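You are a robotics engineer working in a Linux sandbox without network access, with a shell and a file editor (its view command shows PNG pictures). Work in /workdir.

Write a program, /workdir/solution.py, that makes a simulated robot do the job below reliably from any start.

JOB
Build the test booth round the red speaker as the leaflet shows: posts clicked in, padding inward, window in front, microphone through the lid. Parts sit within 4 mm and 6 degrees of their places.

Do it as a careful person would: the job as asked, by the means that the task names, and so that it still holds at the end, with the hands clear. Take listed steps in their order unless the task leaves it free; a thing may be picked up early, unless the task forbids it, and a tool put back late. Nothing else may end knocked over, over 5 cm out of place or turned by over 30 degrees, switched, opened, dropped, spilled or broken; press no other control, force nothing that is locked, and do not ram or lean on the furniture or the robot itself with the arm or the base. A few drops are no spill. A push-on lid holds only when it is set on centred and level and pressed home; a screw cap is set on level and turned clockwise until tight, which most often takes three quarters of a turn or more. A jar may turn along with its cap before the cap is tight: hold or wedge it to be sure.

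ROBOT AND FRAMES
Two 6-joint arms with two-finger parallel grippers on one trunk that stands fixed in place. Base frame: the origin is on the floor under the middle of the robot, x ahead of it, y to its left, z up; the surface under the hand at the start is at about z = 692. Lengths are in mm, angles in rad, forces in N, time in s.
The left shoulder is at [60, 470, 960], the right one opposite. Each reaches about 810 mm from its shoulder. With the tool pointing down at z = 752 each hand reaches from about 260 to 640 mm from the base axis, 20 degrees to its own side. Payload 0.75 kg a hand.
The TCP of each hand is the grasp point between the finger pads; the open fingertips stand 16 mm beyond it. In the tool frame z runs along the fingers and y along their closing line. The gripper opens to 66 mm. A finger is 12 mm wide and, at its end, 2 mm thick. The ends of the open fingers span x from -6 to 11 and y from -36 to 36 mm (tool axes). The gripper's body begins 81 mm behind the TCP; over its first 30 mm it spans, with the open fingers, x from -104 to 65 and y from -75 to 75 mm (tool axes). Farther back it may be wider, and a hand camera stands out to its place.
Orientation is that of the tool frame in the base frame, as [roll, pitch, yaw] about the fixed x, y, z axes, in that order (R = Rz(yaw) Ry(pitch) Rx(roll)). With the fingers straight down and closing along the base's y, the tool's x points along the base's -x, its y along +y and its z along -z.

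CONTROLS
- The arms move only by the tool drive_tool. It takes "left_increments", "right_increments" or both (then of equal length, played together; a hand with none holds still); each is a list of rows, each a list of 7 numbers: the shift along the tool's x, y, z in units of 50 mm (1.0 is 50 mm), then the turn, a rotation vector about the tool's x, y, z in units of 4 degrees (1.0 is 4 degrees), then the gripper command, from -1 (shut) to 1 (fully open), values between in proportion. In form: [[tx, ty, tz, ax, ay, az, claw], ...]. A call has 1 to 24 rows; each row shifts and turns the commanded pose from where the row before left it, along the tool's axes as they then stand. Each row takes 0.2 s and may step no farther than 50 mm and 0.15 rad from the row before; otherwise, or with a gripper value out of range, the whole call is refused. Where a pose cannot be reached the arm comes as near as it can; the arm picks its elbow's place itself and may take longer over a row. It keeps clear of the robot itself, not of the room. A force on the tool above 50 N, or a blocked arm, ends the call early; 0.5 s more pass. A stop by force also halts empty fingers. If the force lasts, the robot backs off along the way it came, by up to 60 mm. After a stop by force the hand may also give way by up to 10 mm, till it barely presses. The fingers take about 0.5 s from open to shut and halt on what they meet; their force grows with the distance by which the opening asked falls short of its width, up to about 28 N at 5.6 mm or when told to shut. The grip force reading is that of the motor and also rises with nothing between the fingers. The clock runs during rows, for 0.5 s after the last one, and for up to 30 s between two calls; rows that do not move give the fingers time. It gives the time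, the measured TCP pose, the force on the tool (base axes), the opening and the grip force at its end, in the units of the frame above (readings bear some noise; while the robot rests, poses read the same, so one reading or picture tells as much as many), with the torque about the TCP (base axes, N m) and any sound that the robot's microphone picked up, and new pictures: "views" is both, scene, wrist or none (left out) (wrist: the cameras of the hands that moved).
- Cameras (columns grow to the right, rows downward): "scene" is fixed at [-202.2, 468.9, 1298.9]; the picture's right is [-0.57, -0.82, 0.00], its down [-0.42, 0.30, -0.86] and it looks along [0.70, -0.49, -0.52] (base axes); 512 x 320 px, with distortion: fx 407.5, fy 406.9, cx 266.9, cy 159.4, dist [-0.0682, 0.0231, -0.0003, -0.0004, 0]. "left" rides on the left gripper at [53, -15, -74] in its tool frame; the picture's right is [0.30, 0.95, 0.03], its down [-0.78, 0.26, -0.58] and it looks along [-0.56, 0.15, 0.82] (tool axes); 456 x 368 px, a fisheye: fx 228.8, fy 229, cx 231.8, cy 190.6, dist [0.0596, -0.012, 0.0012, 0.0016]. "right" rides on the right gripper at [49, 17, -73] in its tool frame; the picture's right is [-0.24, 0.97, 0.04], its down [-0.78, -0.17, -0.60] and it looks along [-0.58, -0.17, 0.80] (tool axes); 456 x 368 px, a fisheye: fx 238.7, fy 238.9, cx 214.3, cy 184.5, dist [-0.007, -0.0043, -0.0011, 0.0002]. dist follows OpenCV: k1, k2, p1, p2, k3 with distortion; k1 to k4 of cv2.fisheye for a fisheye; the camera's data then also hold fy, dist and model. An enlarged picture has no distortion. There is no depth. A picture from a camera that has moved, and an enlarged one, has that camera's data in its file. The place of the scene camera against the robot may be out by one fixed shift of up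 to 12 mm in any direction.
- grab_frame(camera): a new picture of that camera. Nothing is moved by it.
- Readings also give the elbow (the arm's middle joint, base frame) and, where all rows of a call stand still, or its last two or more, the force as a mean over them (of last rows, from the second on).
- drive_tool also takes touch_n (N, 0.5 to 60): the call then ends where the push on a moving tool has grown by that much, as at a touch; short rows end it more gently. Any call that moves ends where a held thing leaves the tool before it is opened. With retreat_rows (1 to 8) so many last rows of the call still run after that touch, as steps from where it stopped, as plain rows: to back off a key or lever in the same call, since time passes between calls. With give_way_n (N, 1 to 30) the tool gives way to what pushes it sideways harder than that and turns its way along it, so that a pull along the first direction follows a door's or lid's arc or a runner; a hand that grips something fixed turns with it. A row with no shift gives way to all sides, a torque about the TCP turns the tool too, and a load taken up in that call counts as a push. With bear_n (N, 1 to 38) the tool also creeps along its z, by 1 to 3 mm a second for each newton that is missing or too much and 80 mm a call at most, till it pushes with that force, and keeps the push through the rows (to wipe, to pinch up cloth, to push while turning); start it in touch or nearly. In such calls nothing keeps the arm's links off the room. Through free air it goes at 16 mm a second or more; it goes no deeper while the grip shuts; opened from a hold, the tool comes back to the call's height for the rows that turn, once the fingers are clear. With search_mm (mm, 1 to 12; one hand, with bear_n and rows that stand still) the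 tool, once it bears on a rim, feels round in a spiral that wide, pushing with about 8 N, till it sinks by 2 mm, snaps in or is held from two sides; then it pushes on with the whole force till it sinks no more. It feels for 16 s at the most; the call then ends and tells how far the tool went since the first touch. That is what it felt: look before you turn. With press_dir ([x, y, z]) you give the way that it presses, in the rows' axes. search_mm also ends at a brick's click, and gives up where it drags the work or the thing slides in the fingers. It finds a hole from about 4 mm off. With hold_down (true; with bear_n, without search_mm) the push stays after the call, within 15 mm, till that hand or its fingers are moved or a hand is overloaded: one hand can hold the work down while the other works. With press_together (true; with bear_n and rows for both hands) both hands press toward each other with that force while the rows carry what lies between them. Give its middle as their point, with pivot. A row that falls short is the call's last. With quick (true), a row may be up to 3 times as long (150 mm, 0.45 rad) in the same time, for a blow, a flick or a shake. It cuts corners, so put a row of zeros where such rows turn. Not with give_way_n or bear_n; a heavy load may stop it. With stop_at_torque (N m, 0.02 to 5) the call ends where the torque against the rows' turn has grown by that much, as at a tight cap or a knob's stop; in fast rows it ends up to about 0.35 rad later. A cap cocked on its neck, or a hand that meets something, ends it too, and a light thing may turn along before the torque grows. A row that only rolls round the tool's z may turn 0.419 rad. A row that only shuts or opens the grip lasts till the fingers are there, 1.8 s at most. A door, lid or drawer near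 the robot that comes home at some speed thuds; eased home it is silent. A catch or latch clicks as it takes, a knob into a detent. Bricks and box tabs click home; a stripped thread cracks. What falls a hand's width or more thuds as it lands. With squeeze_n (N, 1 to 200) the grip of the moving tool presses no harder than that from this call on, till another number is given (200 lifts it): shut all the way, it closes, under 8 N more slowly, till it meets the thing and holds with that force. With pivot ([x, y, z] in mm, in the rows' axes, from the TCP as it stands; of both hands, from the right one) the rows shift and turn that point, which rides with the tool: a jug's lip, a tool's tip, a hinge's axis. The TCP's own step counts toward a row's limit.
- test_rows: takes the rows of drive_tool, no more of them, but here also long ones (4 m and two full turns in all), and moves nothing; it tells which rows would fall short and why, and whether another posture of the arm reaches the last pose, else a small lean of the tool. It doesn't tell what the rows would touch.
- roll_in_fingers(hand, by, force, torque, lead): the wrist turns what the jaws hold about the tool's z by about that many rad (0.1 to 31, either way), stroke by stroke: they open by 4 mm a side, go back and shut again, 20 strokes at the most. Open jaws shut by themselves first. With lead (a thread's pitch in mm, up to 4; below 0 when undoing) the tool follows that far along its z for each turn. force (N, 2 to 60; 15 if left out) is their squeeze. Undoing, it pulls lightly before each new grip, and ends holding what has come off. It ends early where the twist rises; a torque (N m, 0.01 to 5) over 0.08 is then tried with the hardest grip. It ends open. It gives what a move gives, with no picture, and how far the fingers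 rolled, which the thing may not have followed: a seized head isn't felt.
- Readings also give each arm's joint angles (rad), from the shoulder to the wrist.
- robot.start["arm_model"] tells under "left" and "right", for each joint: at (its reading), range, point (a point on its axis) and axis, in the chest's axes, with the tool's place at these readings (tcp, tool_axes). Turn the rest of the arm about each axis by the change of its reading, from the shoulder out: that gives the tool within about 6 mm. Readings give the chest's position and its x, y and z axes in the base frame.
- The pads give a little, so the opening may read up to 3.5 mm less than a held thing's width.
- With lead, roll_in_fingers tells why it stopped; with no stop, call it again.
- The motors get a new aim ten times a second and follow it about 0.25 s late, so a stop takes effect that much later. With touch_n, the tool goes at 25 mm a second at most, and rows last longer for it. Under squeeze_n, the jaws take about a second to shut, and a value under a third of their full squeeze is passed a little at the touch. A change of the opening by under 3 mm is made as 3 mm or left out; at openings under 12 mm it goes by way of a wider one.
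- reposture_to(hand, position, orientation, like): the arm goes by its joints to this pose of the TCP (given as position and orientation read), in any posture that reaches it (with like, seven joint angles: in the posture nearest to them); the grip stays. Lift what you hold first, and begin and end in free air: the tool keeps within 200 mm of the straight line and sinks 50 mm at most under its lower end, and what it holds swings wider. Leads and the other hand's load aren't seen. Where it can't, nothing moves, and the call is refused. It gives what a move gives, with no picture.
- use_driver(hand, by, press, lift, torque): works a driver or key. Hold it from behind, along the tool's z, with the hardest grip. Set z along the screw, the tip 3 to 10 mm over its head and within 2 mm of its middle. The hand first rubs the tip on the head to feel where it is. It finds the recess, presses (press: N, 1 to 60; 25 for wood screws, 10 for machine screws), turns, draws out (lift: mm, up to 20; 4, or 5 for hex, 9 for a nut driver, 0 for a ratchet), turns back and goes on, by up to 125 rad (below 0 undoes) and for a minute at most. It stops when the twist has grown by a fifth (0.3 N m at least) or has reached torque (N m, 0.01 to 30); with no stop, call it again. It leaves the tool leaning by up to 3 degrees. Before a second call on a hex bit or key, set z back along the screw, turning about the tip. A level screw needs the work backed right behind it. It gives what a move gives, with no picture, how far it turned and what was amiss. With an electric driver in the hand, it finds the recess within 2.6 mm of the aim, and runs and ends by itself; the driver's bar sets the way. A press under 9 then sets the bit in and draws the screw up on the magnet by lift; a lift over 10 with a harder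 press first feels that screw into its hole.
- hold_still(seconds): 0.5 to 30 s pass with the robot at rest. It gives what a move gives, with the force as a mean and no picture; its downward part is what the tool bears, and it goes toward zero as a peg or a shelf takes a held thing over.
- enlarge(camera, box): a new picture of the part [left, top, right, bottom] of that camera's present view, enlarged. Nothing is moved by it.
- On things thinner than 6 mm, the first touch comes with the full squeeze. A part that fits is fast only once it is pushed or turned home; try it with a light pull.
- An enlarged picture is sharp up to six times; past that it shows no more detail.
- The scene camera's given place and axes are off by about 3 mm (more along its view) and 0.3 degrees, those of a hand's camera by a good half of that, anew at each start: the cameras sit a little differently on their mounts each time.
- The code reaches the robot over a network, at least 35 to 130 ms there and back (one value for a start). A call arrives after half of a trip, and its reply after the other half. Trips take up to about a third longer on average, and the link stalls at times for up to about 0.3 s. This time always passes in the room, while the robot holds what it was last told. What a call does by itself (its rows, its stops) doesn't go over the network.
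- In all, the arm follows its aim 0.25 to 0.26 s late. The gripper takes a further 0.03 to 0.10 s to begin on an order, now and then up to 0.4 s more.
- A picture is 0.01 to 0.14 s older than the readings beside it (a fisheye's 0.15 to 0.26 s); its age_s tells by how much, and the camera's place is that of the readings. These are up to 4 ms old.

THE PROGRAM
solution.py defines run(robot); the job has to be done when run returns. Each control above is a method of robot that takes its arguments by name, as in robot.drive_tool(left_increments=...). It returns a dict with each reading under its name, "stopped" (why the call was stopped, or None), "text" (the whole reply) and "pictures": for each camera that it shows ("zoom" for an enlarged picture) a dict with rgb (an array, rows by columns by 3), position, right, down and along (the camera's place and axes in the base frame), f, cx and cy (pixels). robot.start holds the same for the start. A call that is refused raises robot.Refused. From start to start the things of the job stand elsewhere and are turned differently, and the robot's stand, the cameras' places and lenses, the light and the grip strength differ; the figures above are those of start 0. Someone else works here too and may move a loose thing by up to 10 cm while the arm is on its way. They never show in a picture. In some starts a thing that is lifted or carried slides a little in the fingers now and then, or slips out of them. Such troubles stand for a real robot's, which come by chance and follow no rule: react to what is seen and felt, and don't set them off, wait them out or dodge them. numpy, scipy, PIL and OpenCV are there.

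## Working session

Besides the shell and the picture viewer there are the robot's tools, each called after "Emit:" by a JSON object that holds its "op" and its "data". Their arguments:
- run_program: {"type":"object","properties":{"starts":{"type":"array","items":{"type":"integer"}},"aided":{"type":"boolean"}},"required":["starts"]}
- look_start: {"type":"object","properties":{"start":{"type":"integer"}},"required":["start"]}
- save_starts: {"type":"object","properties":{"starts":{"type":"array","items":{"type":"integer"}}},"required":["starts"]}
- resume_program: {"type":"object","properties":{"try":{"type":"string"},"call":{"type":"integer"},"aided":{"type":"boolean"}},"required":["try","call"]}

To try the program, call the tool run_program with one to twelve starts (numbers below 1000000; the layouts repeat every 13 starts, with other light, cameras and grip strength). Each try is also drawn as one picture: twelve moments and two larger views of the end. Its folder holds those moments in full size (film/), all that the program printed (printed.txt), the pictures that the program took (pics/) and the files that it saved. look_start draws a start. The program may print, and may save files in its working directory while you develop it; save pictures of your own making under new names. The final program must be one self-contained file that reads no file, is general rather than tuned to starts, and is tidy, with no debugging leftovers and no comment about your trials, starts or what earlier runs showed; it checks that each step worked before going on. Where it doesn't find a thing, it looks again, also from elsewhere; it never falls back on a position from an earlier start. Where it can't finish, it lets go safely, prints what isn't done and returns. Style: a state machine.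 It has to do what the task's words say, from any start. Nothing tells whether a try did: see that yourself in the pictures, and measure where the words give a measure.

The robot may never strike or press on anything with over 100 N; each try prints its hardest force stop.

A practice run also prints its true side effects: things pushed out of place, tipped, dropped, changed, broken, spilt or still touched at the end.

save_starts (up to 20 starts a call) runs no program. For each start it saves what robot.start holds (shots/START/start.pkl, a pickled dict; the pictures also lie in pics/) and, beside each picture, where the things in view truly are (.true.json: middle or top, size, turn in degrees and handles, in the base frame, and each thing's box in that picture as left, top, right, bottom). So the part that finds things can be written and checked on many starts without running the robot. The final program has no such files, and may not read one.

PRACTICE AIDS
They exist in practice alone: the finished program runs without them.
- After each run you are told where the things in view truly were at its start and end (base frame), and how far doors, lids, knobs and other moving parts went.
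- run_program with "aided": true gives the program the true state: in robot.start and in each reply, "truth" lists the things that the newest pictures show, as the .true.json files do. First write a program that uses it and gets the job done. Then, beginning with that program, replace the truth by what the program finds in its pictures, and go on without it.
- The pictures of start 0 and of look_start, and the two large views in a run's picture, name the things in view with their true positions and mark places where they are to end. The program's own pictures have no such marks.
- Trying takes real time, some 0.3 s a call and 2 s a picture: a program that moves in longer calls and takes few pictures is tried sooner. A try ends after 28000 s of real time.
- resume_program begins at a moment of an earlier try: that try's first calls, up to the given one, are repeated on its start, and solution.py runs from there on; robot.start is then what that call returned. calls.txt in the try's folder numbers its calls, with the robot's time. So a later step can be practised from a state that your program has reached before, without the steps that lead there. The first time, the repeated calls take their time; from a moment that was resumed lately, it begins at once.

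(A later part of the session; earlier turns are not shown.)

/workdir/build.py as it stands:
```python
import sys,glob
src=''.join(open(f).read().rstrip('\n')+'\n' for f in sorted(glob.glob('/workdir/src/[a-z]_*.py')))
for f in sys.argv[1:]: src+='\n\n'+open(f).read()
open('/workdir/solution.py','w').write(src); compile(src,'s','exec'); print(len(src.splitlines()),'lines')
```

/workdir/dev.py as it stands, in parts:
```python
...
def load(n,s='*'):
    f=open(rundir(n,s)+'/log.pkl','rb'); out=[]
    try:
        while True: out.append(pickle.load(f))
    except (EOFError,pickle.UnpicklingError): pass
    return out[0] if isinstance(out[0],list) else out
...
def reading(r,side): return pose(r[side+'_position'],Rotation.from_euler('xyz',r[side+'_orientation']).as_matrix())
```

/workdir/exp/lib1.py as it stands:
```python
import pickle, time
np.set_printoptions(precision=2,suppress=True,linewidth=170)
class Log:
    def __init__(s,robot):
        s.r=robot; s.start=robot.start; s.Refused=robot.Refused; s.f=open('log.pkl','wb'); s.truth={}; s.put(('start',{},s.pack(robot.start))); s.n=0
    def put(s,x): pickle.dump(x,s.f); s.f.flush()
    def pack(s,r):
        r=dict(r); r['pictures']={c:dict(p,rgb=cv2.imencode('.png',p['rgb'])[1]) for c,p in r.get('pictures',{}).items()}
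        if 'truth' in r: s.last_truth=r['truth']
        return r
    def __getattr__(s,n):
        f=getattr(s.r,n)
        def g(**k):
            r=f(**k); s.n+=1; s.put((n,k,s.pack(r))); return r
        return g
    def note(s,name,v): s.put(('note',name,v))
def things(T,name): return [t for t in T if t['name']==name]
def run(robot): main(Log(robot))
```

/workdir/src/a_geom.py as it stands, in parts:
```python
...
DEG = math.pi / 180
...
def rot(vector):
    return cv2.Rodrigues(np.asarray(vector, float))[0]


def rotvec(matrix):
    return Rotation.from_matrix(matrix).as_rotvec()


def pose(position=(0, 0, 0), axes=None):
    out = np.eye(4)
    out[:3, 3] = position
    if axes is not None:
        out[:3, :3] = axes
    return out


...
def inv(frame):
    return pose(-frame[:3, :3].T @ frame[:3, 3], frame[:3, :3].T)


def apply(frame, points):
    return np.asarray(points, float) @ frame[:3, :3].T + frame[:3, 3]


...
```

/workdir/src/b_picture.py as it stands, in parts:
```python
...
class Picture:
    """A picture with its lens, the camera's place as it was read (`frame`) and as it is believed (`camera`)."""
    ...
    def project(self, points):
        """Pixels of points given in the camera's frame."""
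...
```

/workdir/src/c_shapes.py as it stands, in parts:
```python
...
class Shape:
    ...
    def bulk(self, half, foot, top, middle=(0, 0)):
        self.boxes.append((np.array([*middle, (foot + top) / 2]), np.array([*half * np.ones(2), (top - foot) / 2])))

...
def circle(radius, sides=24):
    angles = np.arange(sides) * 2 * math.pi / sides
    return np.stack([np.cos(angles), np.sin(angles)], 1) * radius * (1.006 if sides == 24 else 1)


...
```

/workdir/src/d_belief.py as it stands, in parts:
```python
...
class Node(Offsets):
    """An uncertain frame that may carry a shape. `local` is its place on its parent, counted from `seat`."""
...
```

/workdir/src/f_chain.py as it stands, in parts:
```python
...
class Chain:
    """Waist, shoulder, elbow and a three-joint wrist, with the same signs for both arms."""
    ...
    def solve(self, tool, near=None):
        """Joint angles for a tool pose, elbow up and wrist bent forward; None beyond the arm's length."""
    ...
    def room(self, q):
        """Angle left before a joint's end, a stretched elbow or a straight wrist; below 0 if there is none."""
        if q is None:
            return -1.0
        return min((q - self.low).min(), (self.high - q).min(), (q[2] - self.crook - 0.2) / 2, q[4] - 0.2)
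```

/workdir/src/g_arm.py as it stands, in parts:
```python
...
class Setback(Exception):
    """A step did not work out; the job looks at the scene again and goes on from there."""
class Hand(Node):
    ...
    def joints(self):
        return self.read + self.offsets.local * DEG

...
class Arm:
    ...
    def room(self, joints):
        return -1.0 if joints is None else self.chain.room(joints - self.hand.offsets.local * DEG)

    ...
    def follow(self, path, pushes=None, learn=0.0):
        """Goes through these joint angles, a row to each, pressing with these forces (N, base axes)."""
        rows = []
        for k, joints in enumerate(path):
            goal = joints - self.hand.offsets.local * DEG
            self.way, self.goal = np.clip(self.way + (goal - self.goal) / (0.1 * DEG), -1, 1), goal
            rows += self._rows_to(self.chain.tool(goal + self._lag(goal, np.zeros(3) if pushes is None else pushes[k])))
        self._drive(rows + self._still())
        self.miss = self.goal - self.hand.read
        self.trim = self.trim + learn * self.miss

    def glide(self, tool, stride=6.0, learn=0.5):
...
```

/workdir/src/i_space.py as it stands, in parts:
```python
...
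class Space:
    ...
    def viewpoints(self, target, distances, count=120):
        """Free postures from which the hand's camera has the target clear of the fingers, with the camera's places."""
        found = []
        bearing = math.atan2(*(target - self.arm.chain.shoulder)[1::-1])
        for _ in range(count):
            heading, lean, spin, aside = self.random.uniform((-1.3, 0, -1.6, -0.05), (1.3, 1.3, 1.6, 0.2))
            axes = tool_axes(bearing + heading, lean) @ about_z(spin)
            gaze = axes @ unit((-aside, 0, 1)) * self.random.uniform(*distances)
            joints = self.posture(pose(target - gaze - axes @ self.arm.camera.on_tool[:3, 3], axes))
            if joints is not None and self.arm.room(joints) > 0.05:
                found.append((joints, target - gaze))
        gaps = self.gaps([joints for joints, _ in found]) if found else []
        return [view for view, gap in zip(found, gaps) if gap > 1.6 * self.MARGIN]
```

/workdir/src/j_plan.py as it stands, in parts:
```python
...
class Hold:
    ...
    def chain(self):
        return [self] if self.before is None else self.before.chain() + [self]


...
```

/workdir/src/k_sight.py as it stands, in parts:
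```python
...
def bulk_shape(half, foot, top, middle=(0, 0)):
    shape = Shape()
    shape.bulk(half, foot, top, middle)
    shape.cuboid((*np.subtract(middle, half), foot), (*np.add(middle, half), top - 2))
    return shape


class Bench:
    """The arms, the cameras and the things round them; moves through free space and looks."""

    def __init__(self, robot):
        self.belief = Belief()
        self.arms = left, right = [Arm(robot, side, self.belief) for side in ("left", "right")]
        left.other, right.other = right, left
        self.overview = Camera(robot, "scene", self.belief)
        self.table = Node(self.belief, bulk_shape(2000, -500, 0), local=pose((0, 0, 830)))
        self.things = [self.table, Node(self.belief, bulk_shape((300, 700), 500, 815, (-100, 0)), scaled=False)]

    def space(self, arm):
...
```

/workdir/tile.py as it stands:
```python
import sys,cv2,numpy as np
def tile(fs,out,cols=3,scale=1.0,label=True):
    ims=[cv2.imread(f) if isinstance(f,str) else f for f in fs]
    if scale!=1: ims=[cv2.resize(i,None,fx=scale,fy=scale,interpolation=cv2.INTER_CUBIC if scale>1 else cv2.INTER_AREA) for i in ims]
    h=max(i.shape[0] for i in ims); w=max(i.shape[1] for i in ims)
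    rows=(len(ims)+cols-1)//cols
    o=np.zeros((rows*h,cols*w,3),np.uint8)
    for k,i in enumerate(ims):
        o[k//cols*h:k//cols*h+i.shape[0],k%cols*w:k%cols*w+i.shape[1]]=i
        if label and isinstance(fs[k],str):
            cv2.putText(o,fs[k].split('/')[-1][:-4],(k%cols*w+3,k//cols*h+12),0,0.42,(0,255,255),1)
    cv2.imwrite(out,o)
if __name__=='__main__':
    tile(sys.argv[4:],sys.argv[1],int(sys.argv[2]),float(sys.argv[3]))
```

```bash
cd /workdir && cat > exp/sync.py <<'EOF'
import sys; sys.path.insert(0,'/workdir')
from dev import *
log=load(sys.argv[1],sys.argv[2]); s0=log[0][2]; aim={}; n=0
CH={s:Chain(s0['arm_model'][s],pose(s0['chest position'],np.array(s0['chest axes']).T)) for s in('left','right')}
for name,k,r in log[1:]:
    if name=='note': continue
    n+=1
    if name=='reposture_to': aim[k['hand']]=pose(k['position'],Rotation.from_euler('xyz',k['orientation']).as_matrix())
    if name=='drive_tool':
        s='left' if 'left_increments' in k else 'right'; room=9
        for w in np.array(k[s+'_increments']):
            aim[s]=aim[s]@pose(w[:3]*50,rot(w[3:6]*4*DEG)); room=min(room,CH[s].room(CH[s].solve(aim[s])))
        T=reading(r,s)
        if int(sys.argv[3])<=n<=int(sys.argv[4]): print(n,s[0],len(k[s+'_increments']),(T[:3,3]-aim[s][:3,3]).round(),(rotvec(T[:3,:3]@aim[s][:3,:3].T)/DEG).round(1),CH[s].joints(r[s+'_joint angles']),round(room,2),[l[:150] for l in r['text'].split('\n') if not l.startswith(('left','right','chest','time'))])
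EOF
python3 exp/sync.py 10 9 0 60
```

```text
3 l 18 [ 1. -1. -3.] [-0.3  0.8  0. ] [ 0.3 -0.5  2.  -0.   1.6 -0. ] 0.29 []
4 r 11 [ 1.  1. -2.] [ 0.2  0.6 -0. ] [-0.3 -0.5  2.  -0.   1.6  0. ] 0.6 []
5 l 20 [ -2.   6. -13.] [1.4 1.2 0.1] [-0.77  0.56  1.42 -0.86  0.67  0.16] 0.47 []
7 l 24 [ -0.   6. -11.] [ 1.8  0.6 -0.2] [-1.36  0.7   1.26  0.69  1.01 -2.17] 0.43 []
8 l 9 [  3.   5. -12.] [1.6 0.6 0.3] [-1.59  0.79  1.25  1.21  1.07 -2.96] 0.09 []
10 l 24 [ -4.   1. -21.] [1.5 0.8 0.1] [-1.34  0.49  1.73  1.73  0.36 -0.51] 0.13 []
11 l 3 [ -4.   1. -20.] [1.6 0.8 0.1] [-1.32  0.48  1.75  1.75  0.32 -0.38] 0.12 []
13 l 14 [ -5.   1. -14.] [ 1.4  0.5 -0. ] [-1.29  0.83  0.75  0.48  1.12  0.27] 0.15 []
15 l 24 [ -2.  -0. -21.] [ 1.8  1.6 -0.2] [-0.64  0.58  1.41 -0.98  0.89  2.79] 0.18 []
16 l 3 [ -3.  -0. -21.] [ 1.6  1.9 -0.3] [-0.6   0.56  1.45 -1.06  0.88  2.93] 0.12 []
18 l 18 [  0.   6. -15.] [ 1.4  0.7 -0.1] [-0.84  1.03  0.65 -0.59  0.99  1.29] 0.11 []
20 l 24 [  2.   4. -24.] [2.5 1.  0.2] [-1.29  0.63  1.27  0.66  0.73 -1.24] 0.13 []
21 l 2 [  3.   3. -25.] [2.5 0.8 0.3] [-1.3   0.62  1.28  0.68  0.72 -1.27] 0.44 []
23 l 11 [  3.   3. -19.] [2.2 0.3 0.4] [-1.46  0.47  1.71  1.33  0.66 -2.15] 0.45 []
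25 l 24 [ 2. -1. -3.] [0.2 0.5 0.1] [ 0.11 -0.41  1.98  0.19  1.52 -0.24] 0.48 []
26 l 4 [ 1. -0. -3.] [ 0.2  0.5 -0.1] [ 0.28 -0.51  2.01  0.05  1.62 -0.02] 0.57 []
27 r 8 [-5. -2. -7.] [-0.1  1.3 -0.3] [-0.13 -0.13  1.99  0.59  1.23  0.01] 0.62 []
29 r 23 [-0. -1. -1.] [-0.4  0.2 -0.2] [ 2.   -0.14  2.82 -1.02  1.18  2.2 ] 0.28 []
31 r 24 [ 0. -5. -3.] [-0.6  0.1  0. ] [ 1.93 -0.1   2.66 -0.96  1.21 -0.32] 0.3 []
32 r 22 [-1. -4. -3.] [-0.5  0.  -0.1] [ 1.87 -0.08  2.52 -0.92  1.24 -2.51] 0.47 []
34 r 24 [-3.  1. -1.] [-0.5  0.1  0.1] [ 1.19 -0.06  2.65 -1.94  0.77 -0.04] 0.46 []
35 r 19 [-2.  1. -2.] [-0.3  0.4  0.4] [ 0.67 -0.04  2.75 -2.72  0.4   1.81] 0.21 []
37 r 24 [-3. -5. -8.] [-1.2  1.   0.1] [ 0.85  0.09  2.19 -1.38  0.86  2.43] 0.22 []
38 r 15 [-3. -4. -7.] [-1.1  0.8  0.2] [ 0.98  0.19  1.77 -0.36  1.21  2.9 ] 0.15 []
40 r 24 [-1.  1. -1.] [-0.3  0.6  0.5] [-0.38 -0.1   2.68  0.9   1.18  2.47] 0.17 []
41 r 10 [-13.  28.  -8.] [-8.6  2.9 33.9] [-0.51 -0.12  2.77  1.02  1.18  2.43] 0.11 []
43 r 24 [-41.  61. -19.] [-8.6  3.2 33.1] [-0.   -0.05  2.65  1.23  0.85  0.31] 0.15 []
44 r 24 [-59.  72. -27.] [-9.1  3.4 32.8] [ 0.35 -0.06  2.68  1.67  0.43 -1.98] 0.2 []
46 r 24 [-146.   97.  -55.] [-9.9  3.5 32.9] [ 0.86  0.36  1.69  0.23  1.24 -2.31] 0.21 []
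47 r 1 [-146.   97.  -55.] [-9.9  3.5 32.9] [ 0.86  0.36  1.68  0.23  1.25 -2.31] 0.6 []
49 r 24 [-48. 111. -33.] [-9.1  4.4 34.3] [ 0.47 -0.02  1.82  0.21  1.48 -1.21] 0.62 []
50 r 21 [47. 89.  0.] [-8.8  2.9 33.9] [-0.   -0.39  1.87  0.14  1.57 -0.05] 0.63 []
51 r 2 [47. 89.  0.] [-8.8  2.9 33.9] [-0.   -0.39  1.87  0.14  1.57 -0.05] 0.63 []
52 r 24 [39. 89.  1.] [-8.6  2.5 33.2] [ 0.31  0.4   2.06 -0.52  0.99  2.28] 0.64 []
53 r 3 [38. 84.  1.] [-8.7  2.8 33.4] [ 0.31  0.44  2.07 -0.56  0.95  2.41] 0.59 []
55 r 9 [59. 77.  7.] [-8.7  2.6 33.8] [ 0.21  0.53  2.09 -0.68  0.84  2.51] 0.5 []
57 r 2 [60. 73.  9.] [-9.   2.8 34. ] [ 0.19  0.53  2.09 -0.66  0.83  2.52] 0.5 []
58 r 2 [66. 69. 14.] [-9.3  2.1 35.3] [ 0.18  0.52  2.11 -0.66  0.81  2.52] 0.48 []
59 r 2 [72. 64. 20.] [-10.    1.   35.8] [ 0.18  0.52  2.11 -0.66  0.8   2.54] 0.47 []
60 r 2 [62. 62. 19.] [-10.   2.  34.] [ 0.18  0.52  2.13 -0.65  0.81  2.56] 0.47 []
```

```bash
cd /workdir && rm -f v/a.png && python3 - <<'EOF'
import sys; sys.path.insert(0,'/workdir')
from dev import *
ims=[]
for st in (0,1,3,7,8,9):
    p=Picture(pickle.load(open(f'shots/{st}/start.pkl','rb'))['pictures']['scene']); z=1.3
    im=cv2.resize((255*(p.rgb[:,:,::-1]/255)**.6).astype(np.uint8),None,fx=z,fy=z)
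    def line(P,c):
        q=apply(inv(p.frame),P); q=q[(q[:,2]>50)&(np.hypot(q[:,0],q[:,1])<q[:,2])]
        for u in p.project(q): cv2.circle(im,tuple(((u+.5)*z).astype(int)),1,c,-1)
    y=np.linspace(-800,800,80)
    for x,c in ((100,(0,0,255)),(150,(0,255,0)),(200,(255,0,0))): line(np.c_[0*y+x,y,0*y+830],c)
    a=np.linspace(0,6.28,40)
    for s in (1,-1): line(np.c_[60+100*np.cos(a),s*470+100*np.sin(a),0*a+835],(0,255,255))
    ims.append(im)
tile(ims,'v/a.png',3)
EOF
```

```text
(no output)
```

View /workdir/v/a.png

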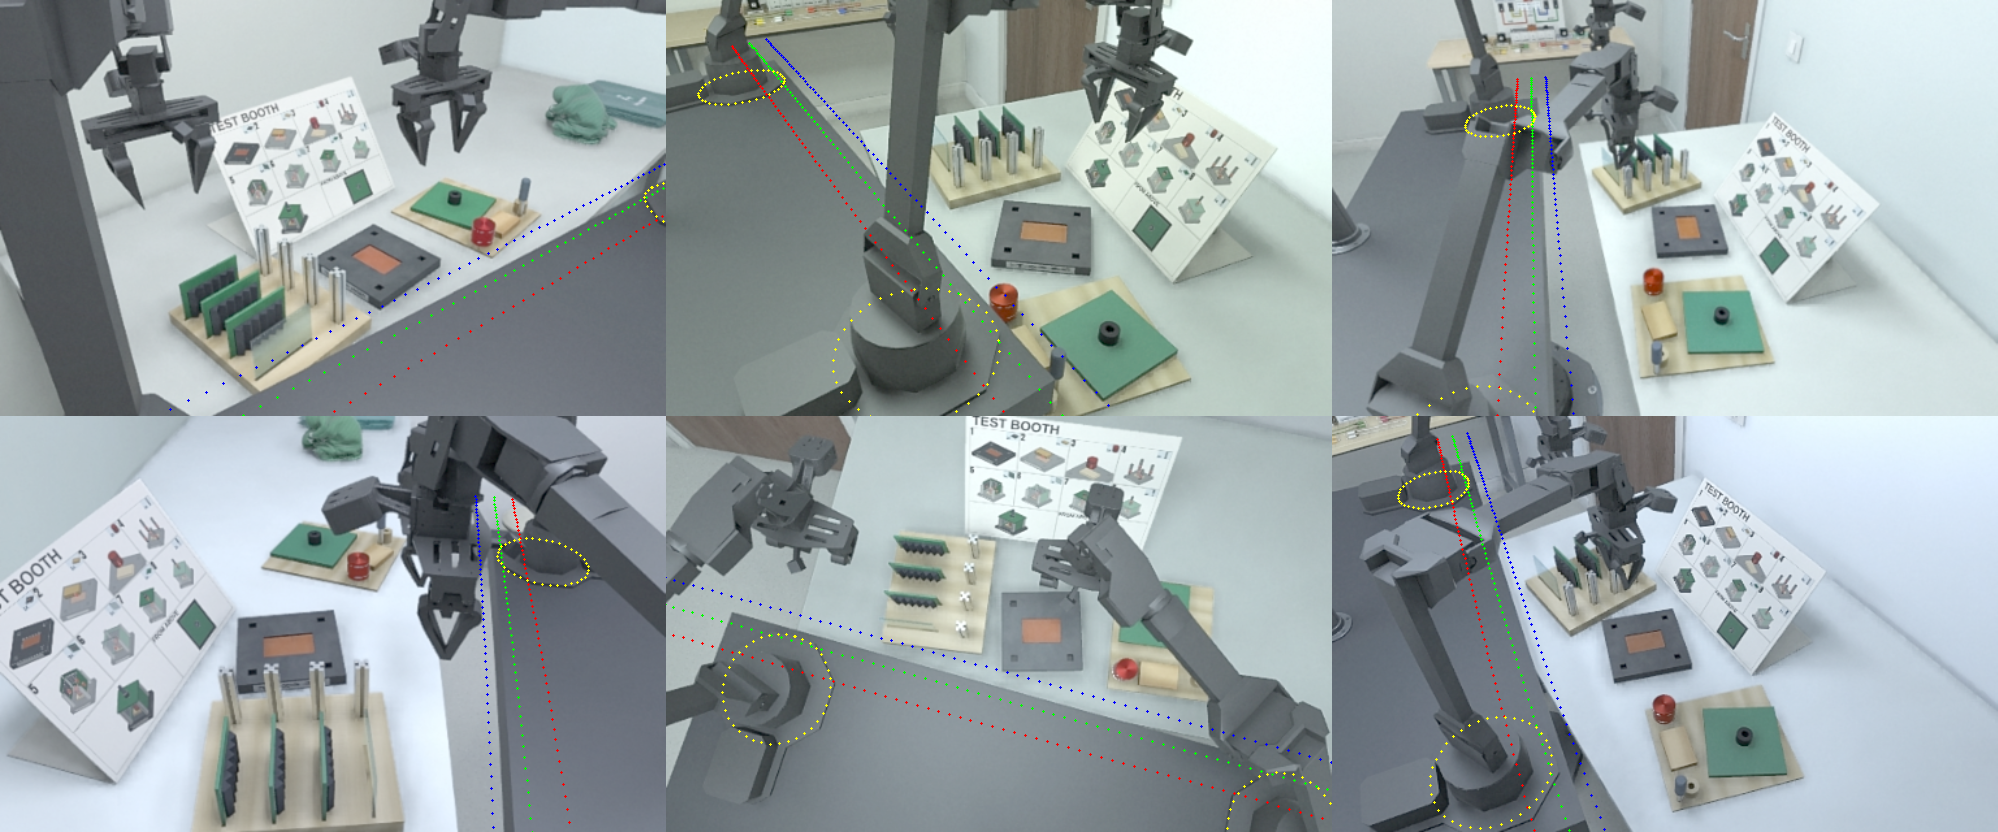

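```bash
cd /workdir && cat > ed.py <<'EOF'
import glob
def sub(f,*pairs):
    f=(glob.glob('/workdir/src/'+f+'_*.py') or ['/workdir/'+f])[0]; s=open(f).read()
    for a,b in zip(pairs[::2],pairs[1::2]):
        assert s.count(a)==1,(f,s.count(a),a[:80]); s=s.replace(a,b)
    open(f,'w').write(s)
EOF
python3 - <<'EOF'
from ed import sub
sub('k','''        self.things = [self.table, Node(self.belief, bulk_shape((300, 700), 500, 815, (-100, 0)), scaled=False)]
''','''        self.things = [self.table, Node(self.belief, trunk_shape(left.chain.shoulder, right.chain.shoulder), scaled=False)]
''','''class Bench:''','''def trunk_shape(left, right):
    """The robot's deck and the turrets under its shoulders."""
    shape = bulk_shape((320, 630), left[2] - 400, left[2] - 124, (left[0] - 195, 0))
    for shoulder in (left, right):
        shape.bulk(95, shoulder[2] - 130, shoulder[2] - 40, shoulder[:2])
        shape.bulk(70, shoulder[2] - 40, shoulder[2] + 110, shoulder[:2])
    return shape


class Bench:''')
sub('g','''        self.trim = self.trim + learn * self.miss
''','''        if np.abs(self.miss * (2, 2, 1.5, 1, 1, 1)).max() > 7 * DEG:
            raise Setback(f"the {self.side} arm fell short")
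        self.trim = self.trim + learn * self.miss
''')
sub('f','(q[2] - self.crook - 0.2) / 2, q[4] - 0.2)','(q[2] - self.crook - 0.2) / 2, 2.7 - q[2], q[4] - 0.2)')
sub('i','self.arm.room(joints) > 0.05','self.arm.room(joints) > 0.12')
EOF
python3 build.py exp/lib1.py exp/lib2.py exp/laydata.py exp/e8.py
```

```text
1550 lines
```

Emit:
{"op": "run_program", "data": {"starts": [9,0], "aided": true}}

```text
start 9: the program crashed; ended at 328 s after 197 calls; force stops 0; side effects: booth post1 is still touched; picture: runs/011_start9/film.png
truly, at the start (base frame, mm): booth base middle [428.0, -227.0, 730.0], turned 170.0 degrees; sample block middle [385.0, -501.0, 733.0], turned -97.0 degrees; red speaker middle [392.0, -418.0, 748.0], turned -160.0 degrees; clear window middle [272.0, 34.0, 769.0], turned 105.0 degrees; padded wall middle [324.0, 48.0, 768.0], turned -75.0 degrees; padded wall middle [383.0, 64.0, 768.0], turned -75.0 degrees; padded wall middle [443.0, 80.0, 768.0], turned -75.0 degrees; booth lid middle [510.0, -537.0, 742.0], turned -22.0 degrees; measuring microphone middle [345.0, -594.0, 770.0], turned 153.0 degrees; corner post middle [302.0, -78.0, 784.0], turned 105.0 degrees; corner post middle [361.0, -62.0, 784.0], turned 105.0 degrees; corner post middle [421.0, -46.0, 784.0], turned -163.0 degrees; corner post middle [480.0, -30.0, 784.0], turned 21.0 degrees; wall rack middle [374.0, 13.0, 731.0], turned -75.0 degrees; test booth leaflet middle [674.0, -184.0, 840.0], turned -82.0 degrees; lid board middle [471.0, -520.0, 735.0], turned -99.0 degrees
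truly, at the end (base frame, mm): booth base middle [428.0, -227.0, 730.0], turned 170.0 degrees; sample block middle [429.0, -227.0, 744.0], turned 170.0 degrees; red speaker middle [430.0, -225.0, 773.0], turned -115.0 degrees; clear window middle [272.0, 33.0, 769.0], turned 105.0 degrees; padded wall middle [324.0, 48.0, 768.0], turned -75.0 degrees; padded wall middle [383.0, 64.0, 768.0], turned -75.0 degrees; padded wall middle [443.0, 80.0, 768.0], turned -75.0 degrees; booth lid middle [510.0, -537.0, 742.0], turned -22.0 degrees; measuring microphone middle [345.0, -594.0, 770.0], turned 153.0 degrees; corner post middle [500.0, -178.0, 782.0], turned -10.0 degrees; corner post middle [381.0, -154.0, 794.0], turned -100.0 degrees; corner post middle [421.0, -46.0, 784.0], turned -163.0 degrees; corner post middle [480.0, -30.0, 784.0], turned 21.0 degrees; wall rack middle [374.0, 13.0, 731.0], turned -75.0 degrees; test booth leaflet middle [674.0, -184.0, 840.0], turned -82.0 degrees; lid board middle [471.0, -520.0, 735.0], turned -99.0 degrees
Traceback (most recent call last):
  File "solution.py", line 1412, in run
    def run(robot): main(Log(robot))
                    ~~~~^^^^^^^^^^^^
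  File "solution.py", line 1549, in main
    place(b,part,h,pl,planner.placing(h.arm,h.grasp,h.tool)[1])
    ~~~~~^^^^^^^^^^^^^^^^^^^^^^^^^^^^^^^^^^^^^^^^^^^^^^^^^^^^^^
  File "solution.py", line 1520, in place
    else: raise Setback('no entry')
          ^^^^^^^^^^^^^^^^^^^^^^^^^
<run_path>.Setback: no entry

start 0: the program crashed; ended at 696 s after 415 calls; force stops 0; side effects: the hand isn't clear of booth window; picture: runs/011_start0/film.png
truly, at the start (base frame, mm): booth base middle [424.0, -31.0, 704.0], turned -170.0 degrees; sample block middle [378.0, -322.0, 706.0], turned 102.0 degrees; red speaker middle [362.0, -248.0, 722.0], turned 171.0 degrees; clear window middle [304.0, 230.0, 743.0], turned 102.0 degrees; padded wall middle [355.0, 241.0, 743.0], turned -78.0 degrees; padded wall middle [412.0, 253.0, 743.0], turned -78.0 degrees; padded wall middle [470.0, 266.0, 743.0], turned -78.0 degrees; booth lid middle [495.0, -302.0, 716.0], turned -159.0 degrees; measuring microphone middle [383.0, -389.0, 745.0], turned 94.0 degrees; corner post middle [327.0, 121.0, 759.0], turned 109.0 degrees; corner post middle [385.0, 133.0, 759.0], turned 102.0 degrees; corner post middle [443.0, 146.0, 759.0], turned -169.0 degrees; corner post middle [500.0, 158.0, 759.0], turned 102.0 degrees; wall rack middle [400.0, 205.0, 705.0], turned -78.0 degrees; lid board middle [462.0, -308.0, 709.0], turned -78.0 degrees
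truly, at the end (base frame, mm): booth base middle [422.0, -30.0, 704.0], turned -170.0 degrees; sample block middle [423.0, -31.0, 718.0], turned -170.0 degrees; red speaker middle [424.0, -30.0, 747.0], turned -94.0 degrees; clear window middle [305.0, 218.0, 743.0], turned 103.0 degrees; padded wall middle [370.0, -40.0, 762.0], turned 100.0 degrees; padded wall middle [431.0, -83.0, 762.0], turned -170.0 degrees; padded wall middle [475.0, -20.0, 762.0], turned -80.0 degrees; booth lid middle [495.0, -302.0, 716.0], turned -159.0 degrees; measuring microphone middle [383.0, -389.0, 745.0], turned 94.0 degrees; corner post middle [470.0, 38.0, 757.0], turned 9.0 degrees; corner post middle [354.0, 17.0, 757.0], turned 100.0 degrees; corner post middle [375.0, -99.0, 757.0], turned 99.0 degrees; corner post middle [491.0, -78.0, 757.0], turned 9.0 degrees; wall rack middle [401.0, 194.0, 705.0], turned -77.0 degrees
Traceback (most recent call last):
  File "solution.py", line 1412, in run
    def run(robot): main(Log(robot))
                    ~~~~^^^^^^^^^^^^
  File "solution.py", line 1547, in main
    fetch(b,part,h)
    ~~~~~^^^^^^^^^^
  File "solution.py", line 1491, in fetch
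    arm.glide(shifted(arm.hand.world(),Z*(part.kind.rise+8)),5)
    ~~~~~~~~~^^^^^^^^^^^^^^^^^^^^^^^^^^^^^^^^^^^^^^^^^^^^^^^^^^
  File "solution.py", line 915, in glide
    self.follow(path, learn=learn)
    ~~~~~~~~~~~^^^^^^^^^^^^^^^^^^^
  File "solution.py", line 900, in follow
    self._drive(rows + self._still())
    ~~~~~~~~~~~^^^^^^^^^^^^^^^^^^^^^^
  File "solution.py", line 891, in _drive
    raise Setback(f"the {self.side} arm was stopped: {stopped}")
<run_path>.Setback: the left arm was stopped: stopped in row 5 (left hand): the held thing left the tool; the commanded pose is now the measured one
```

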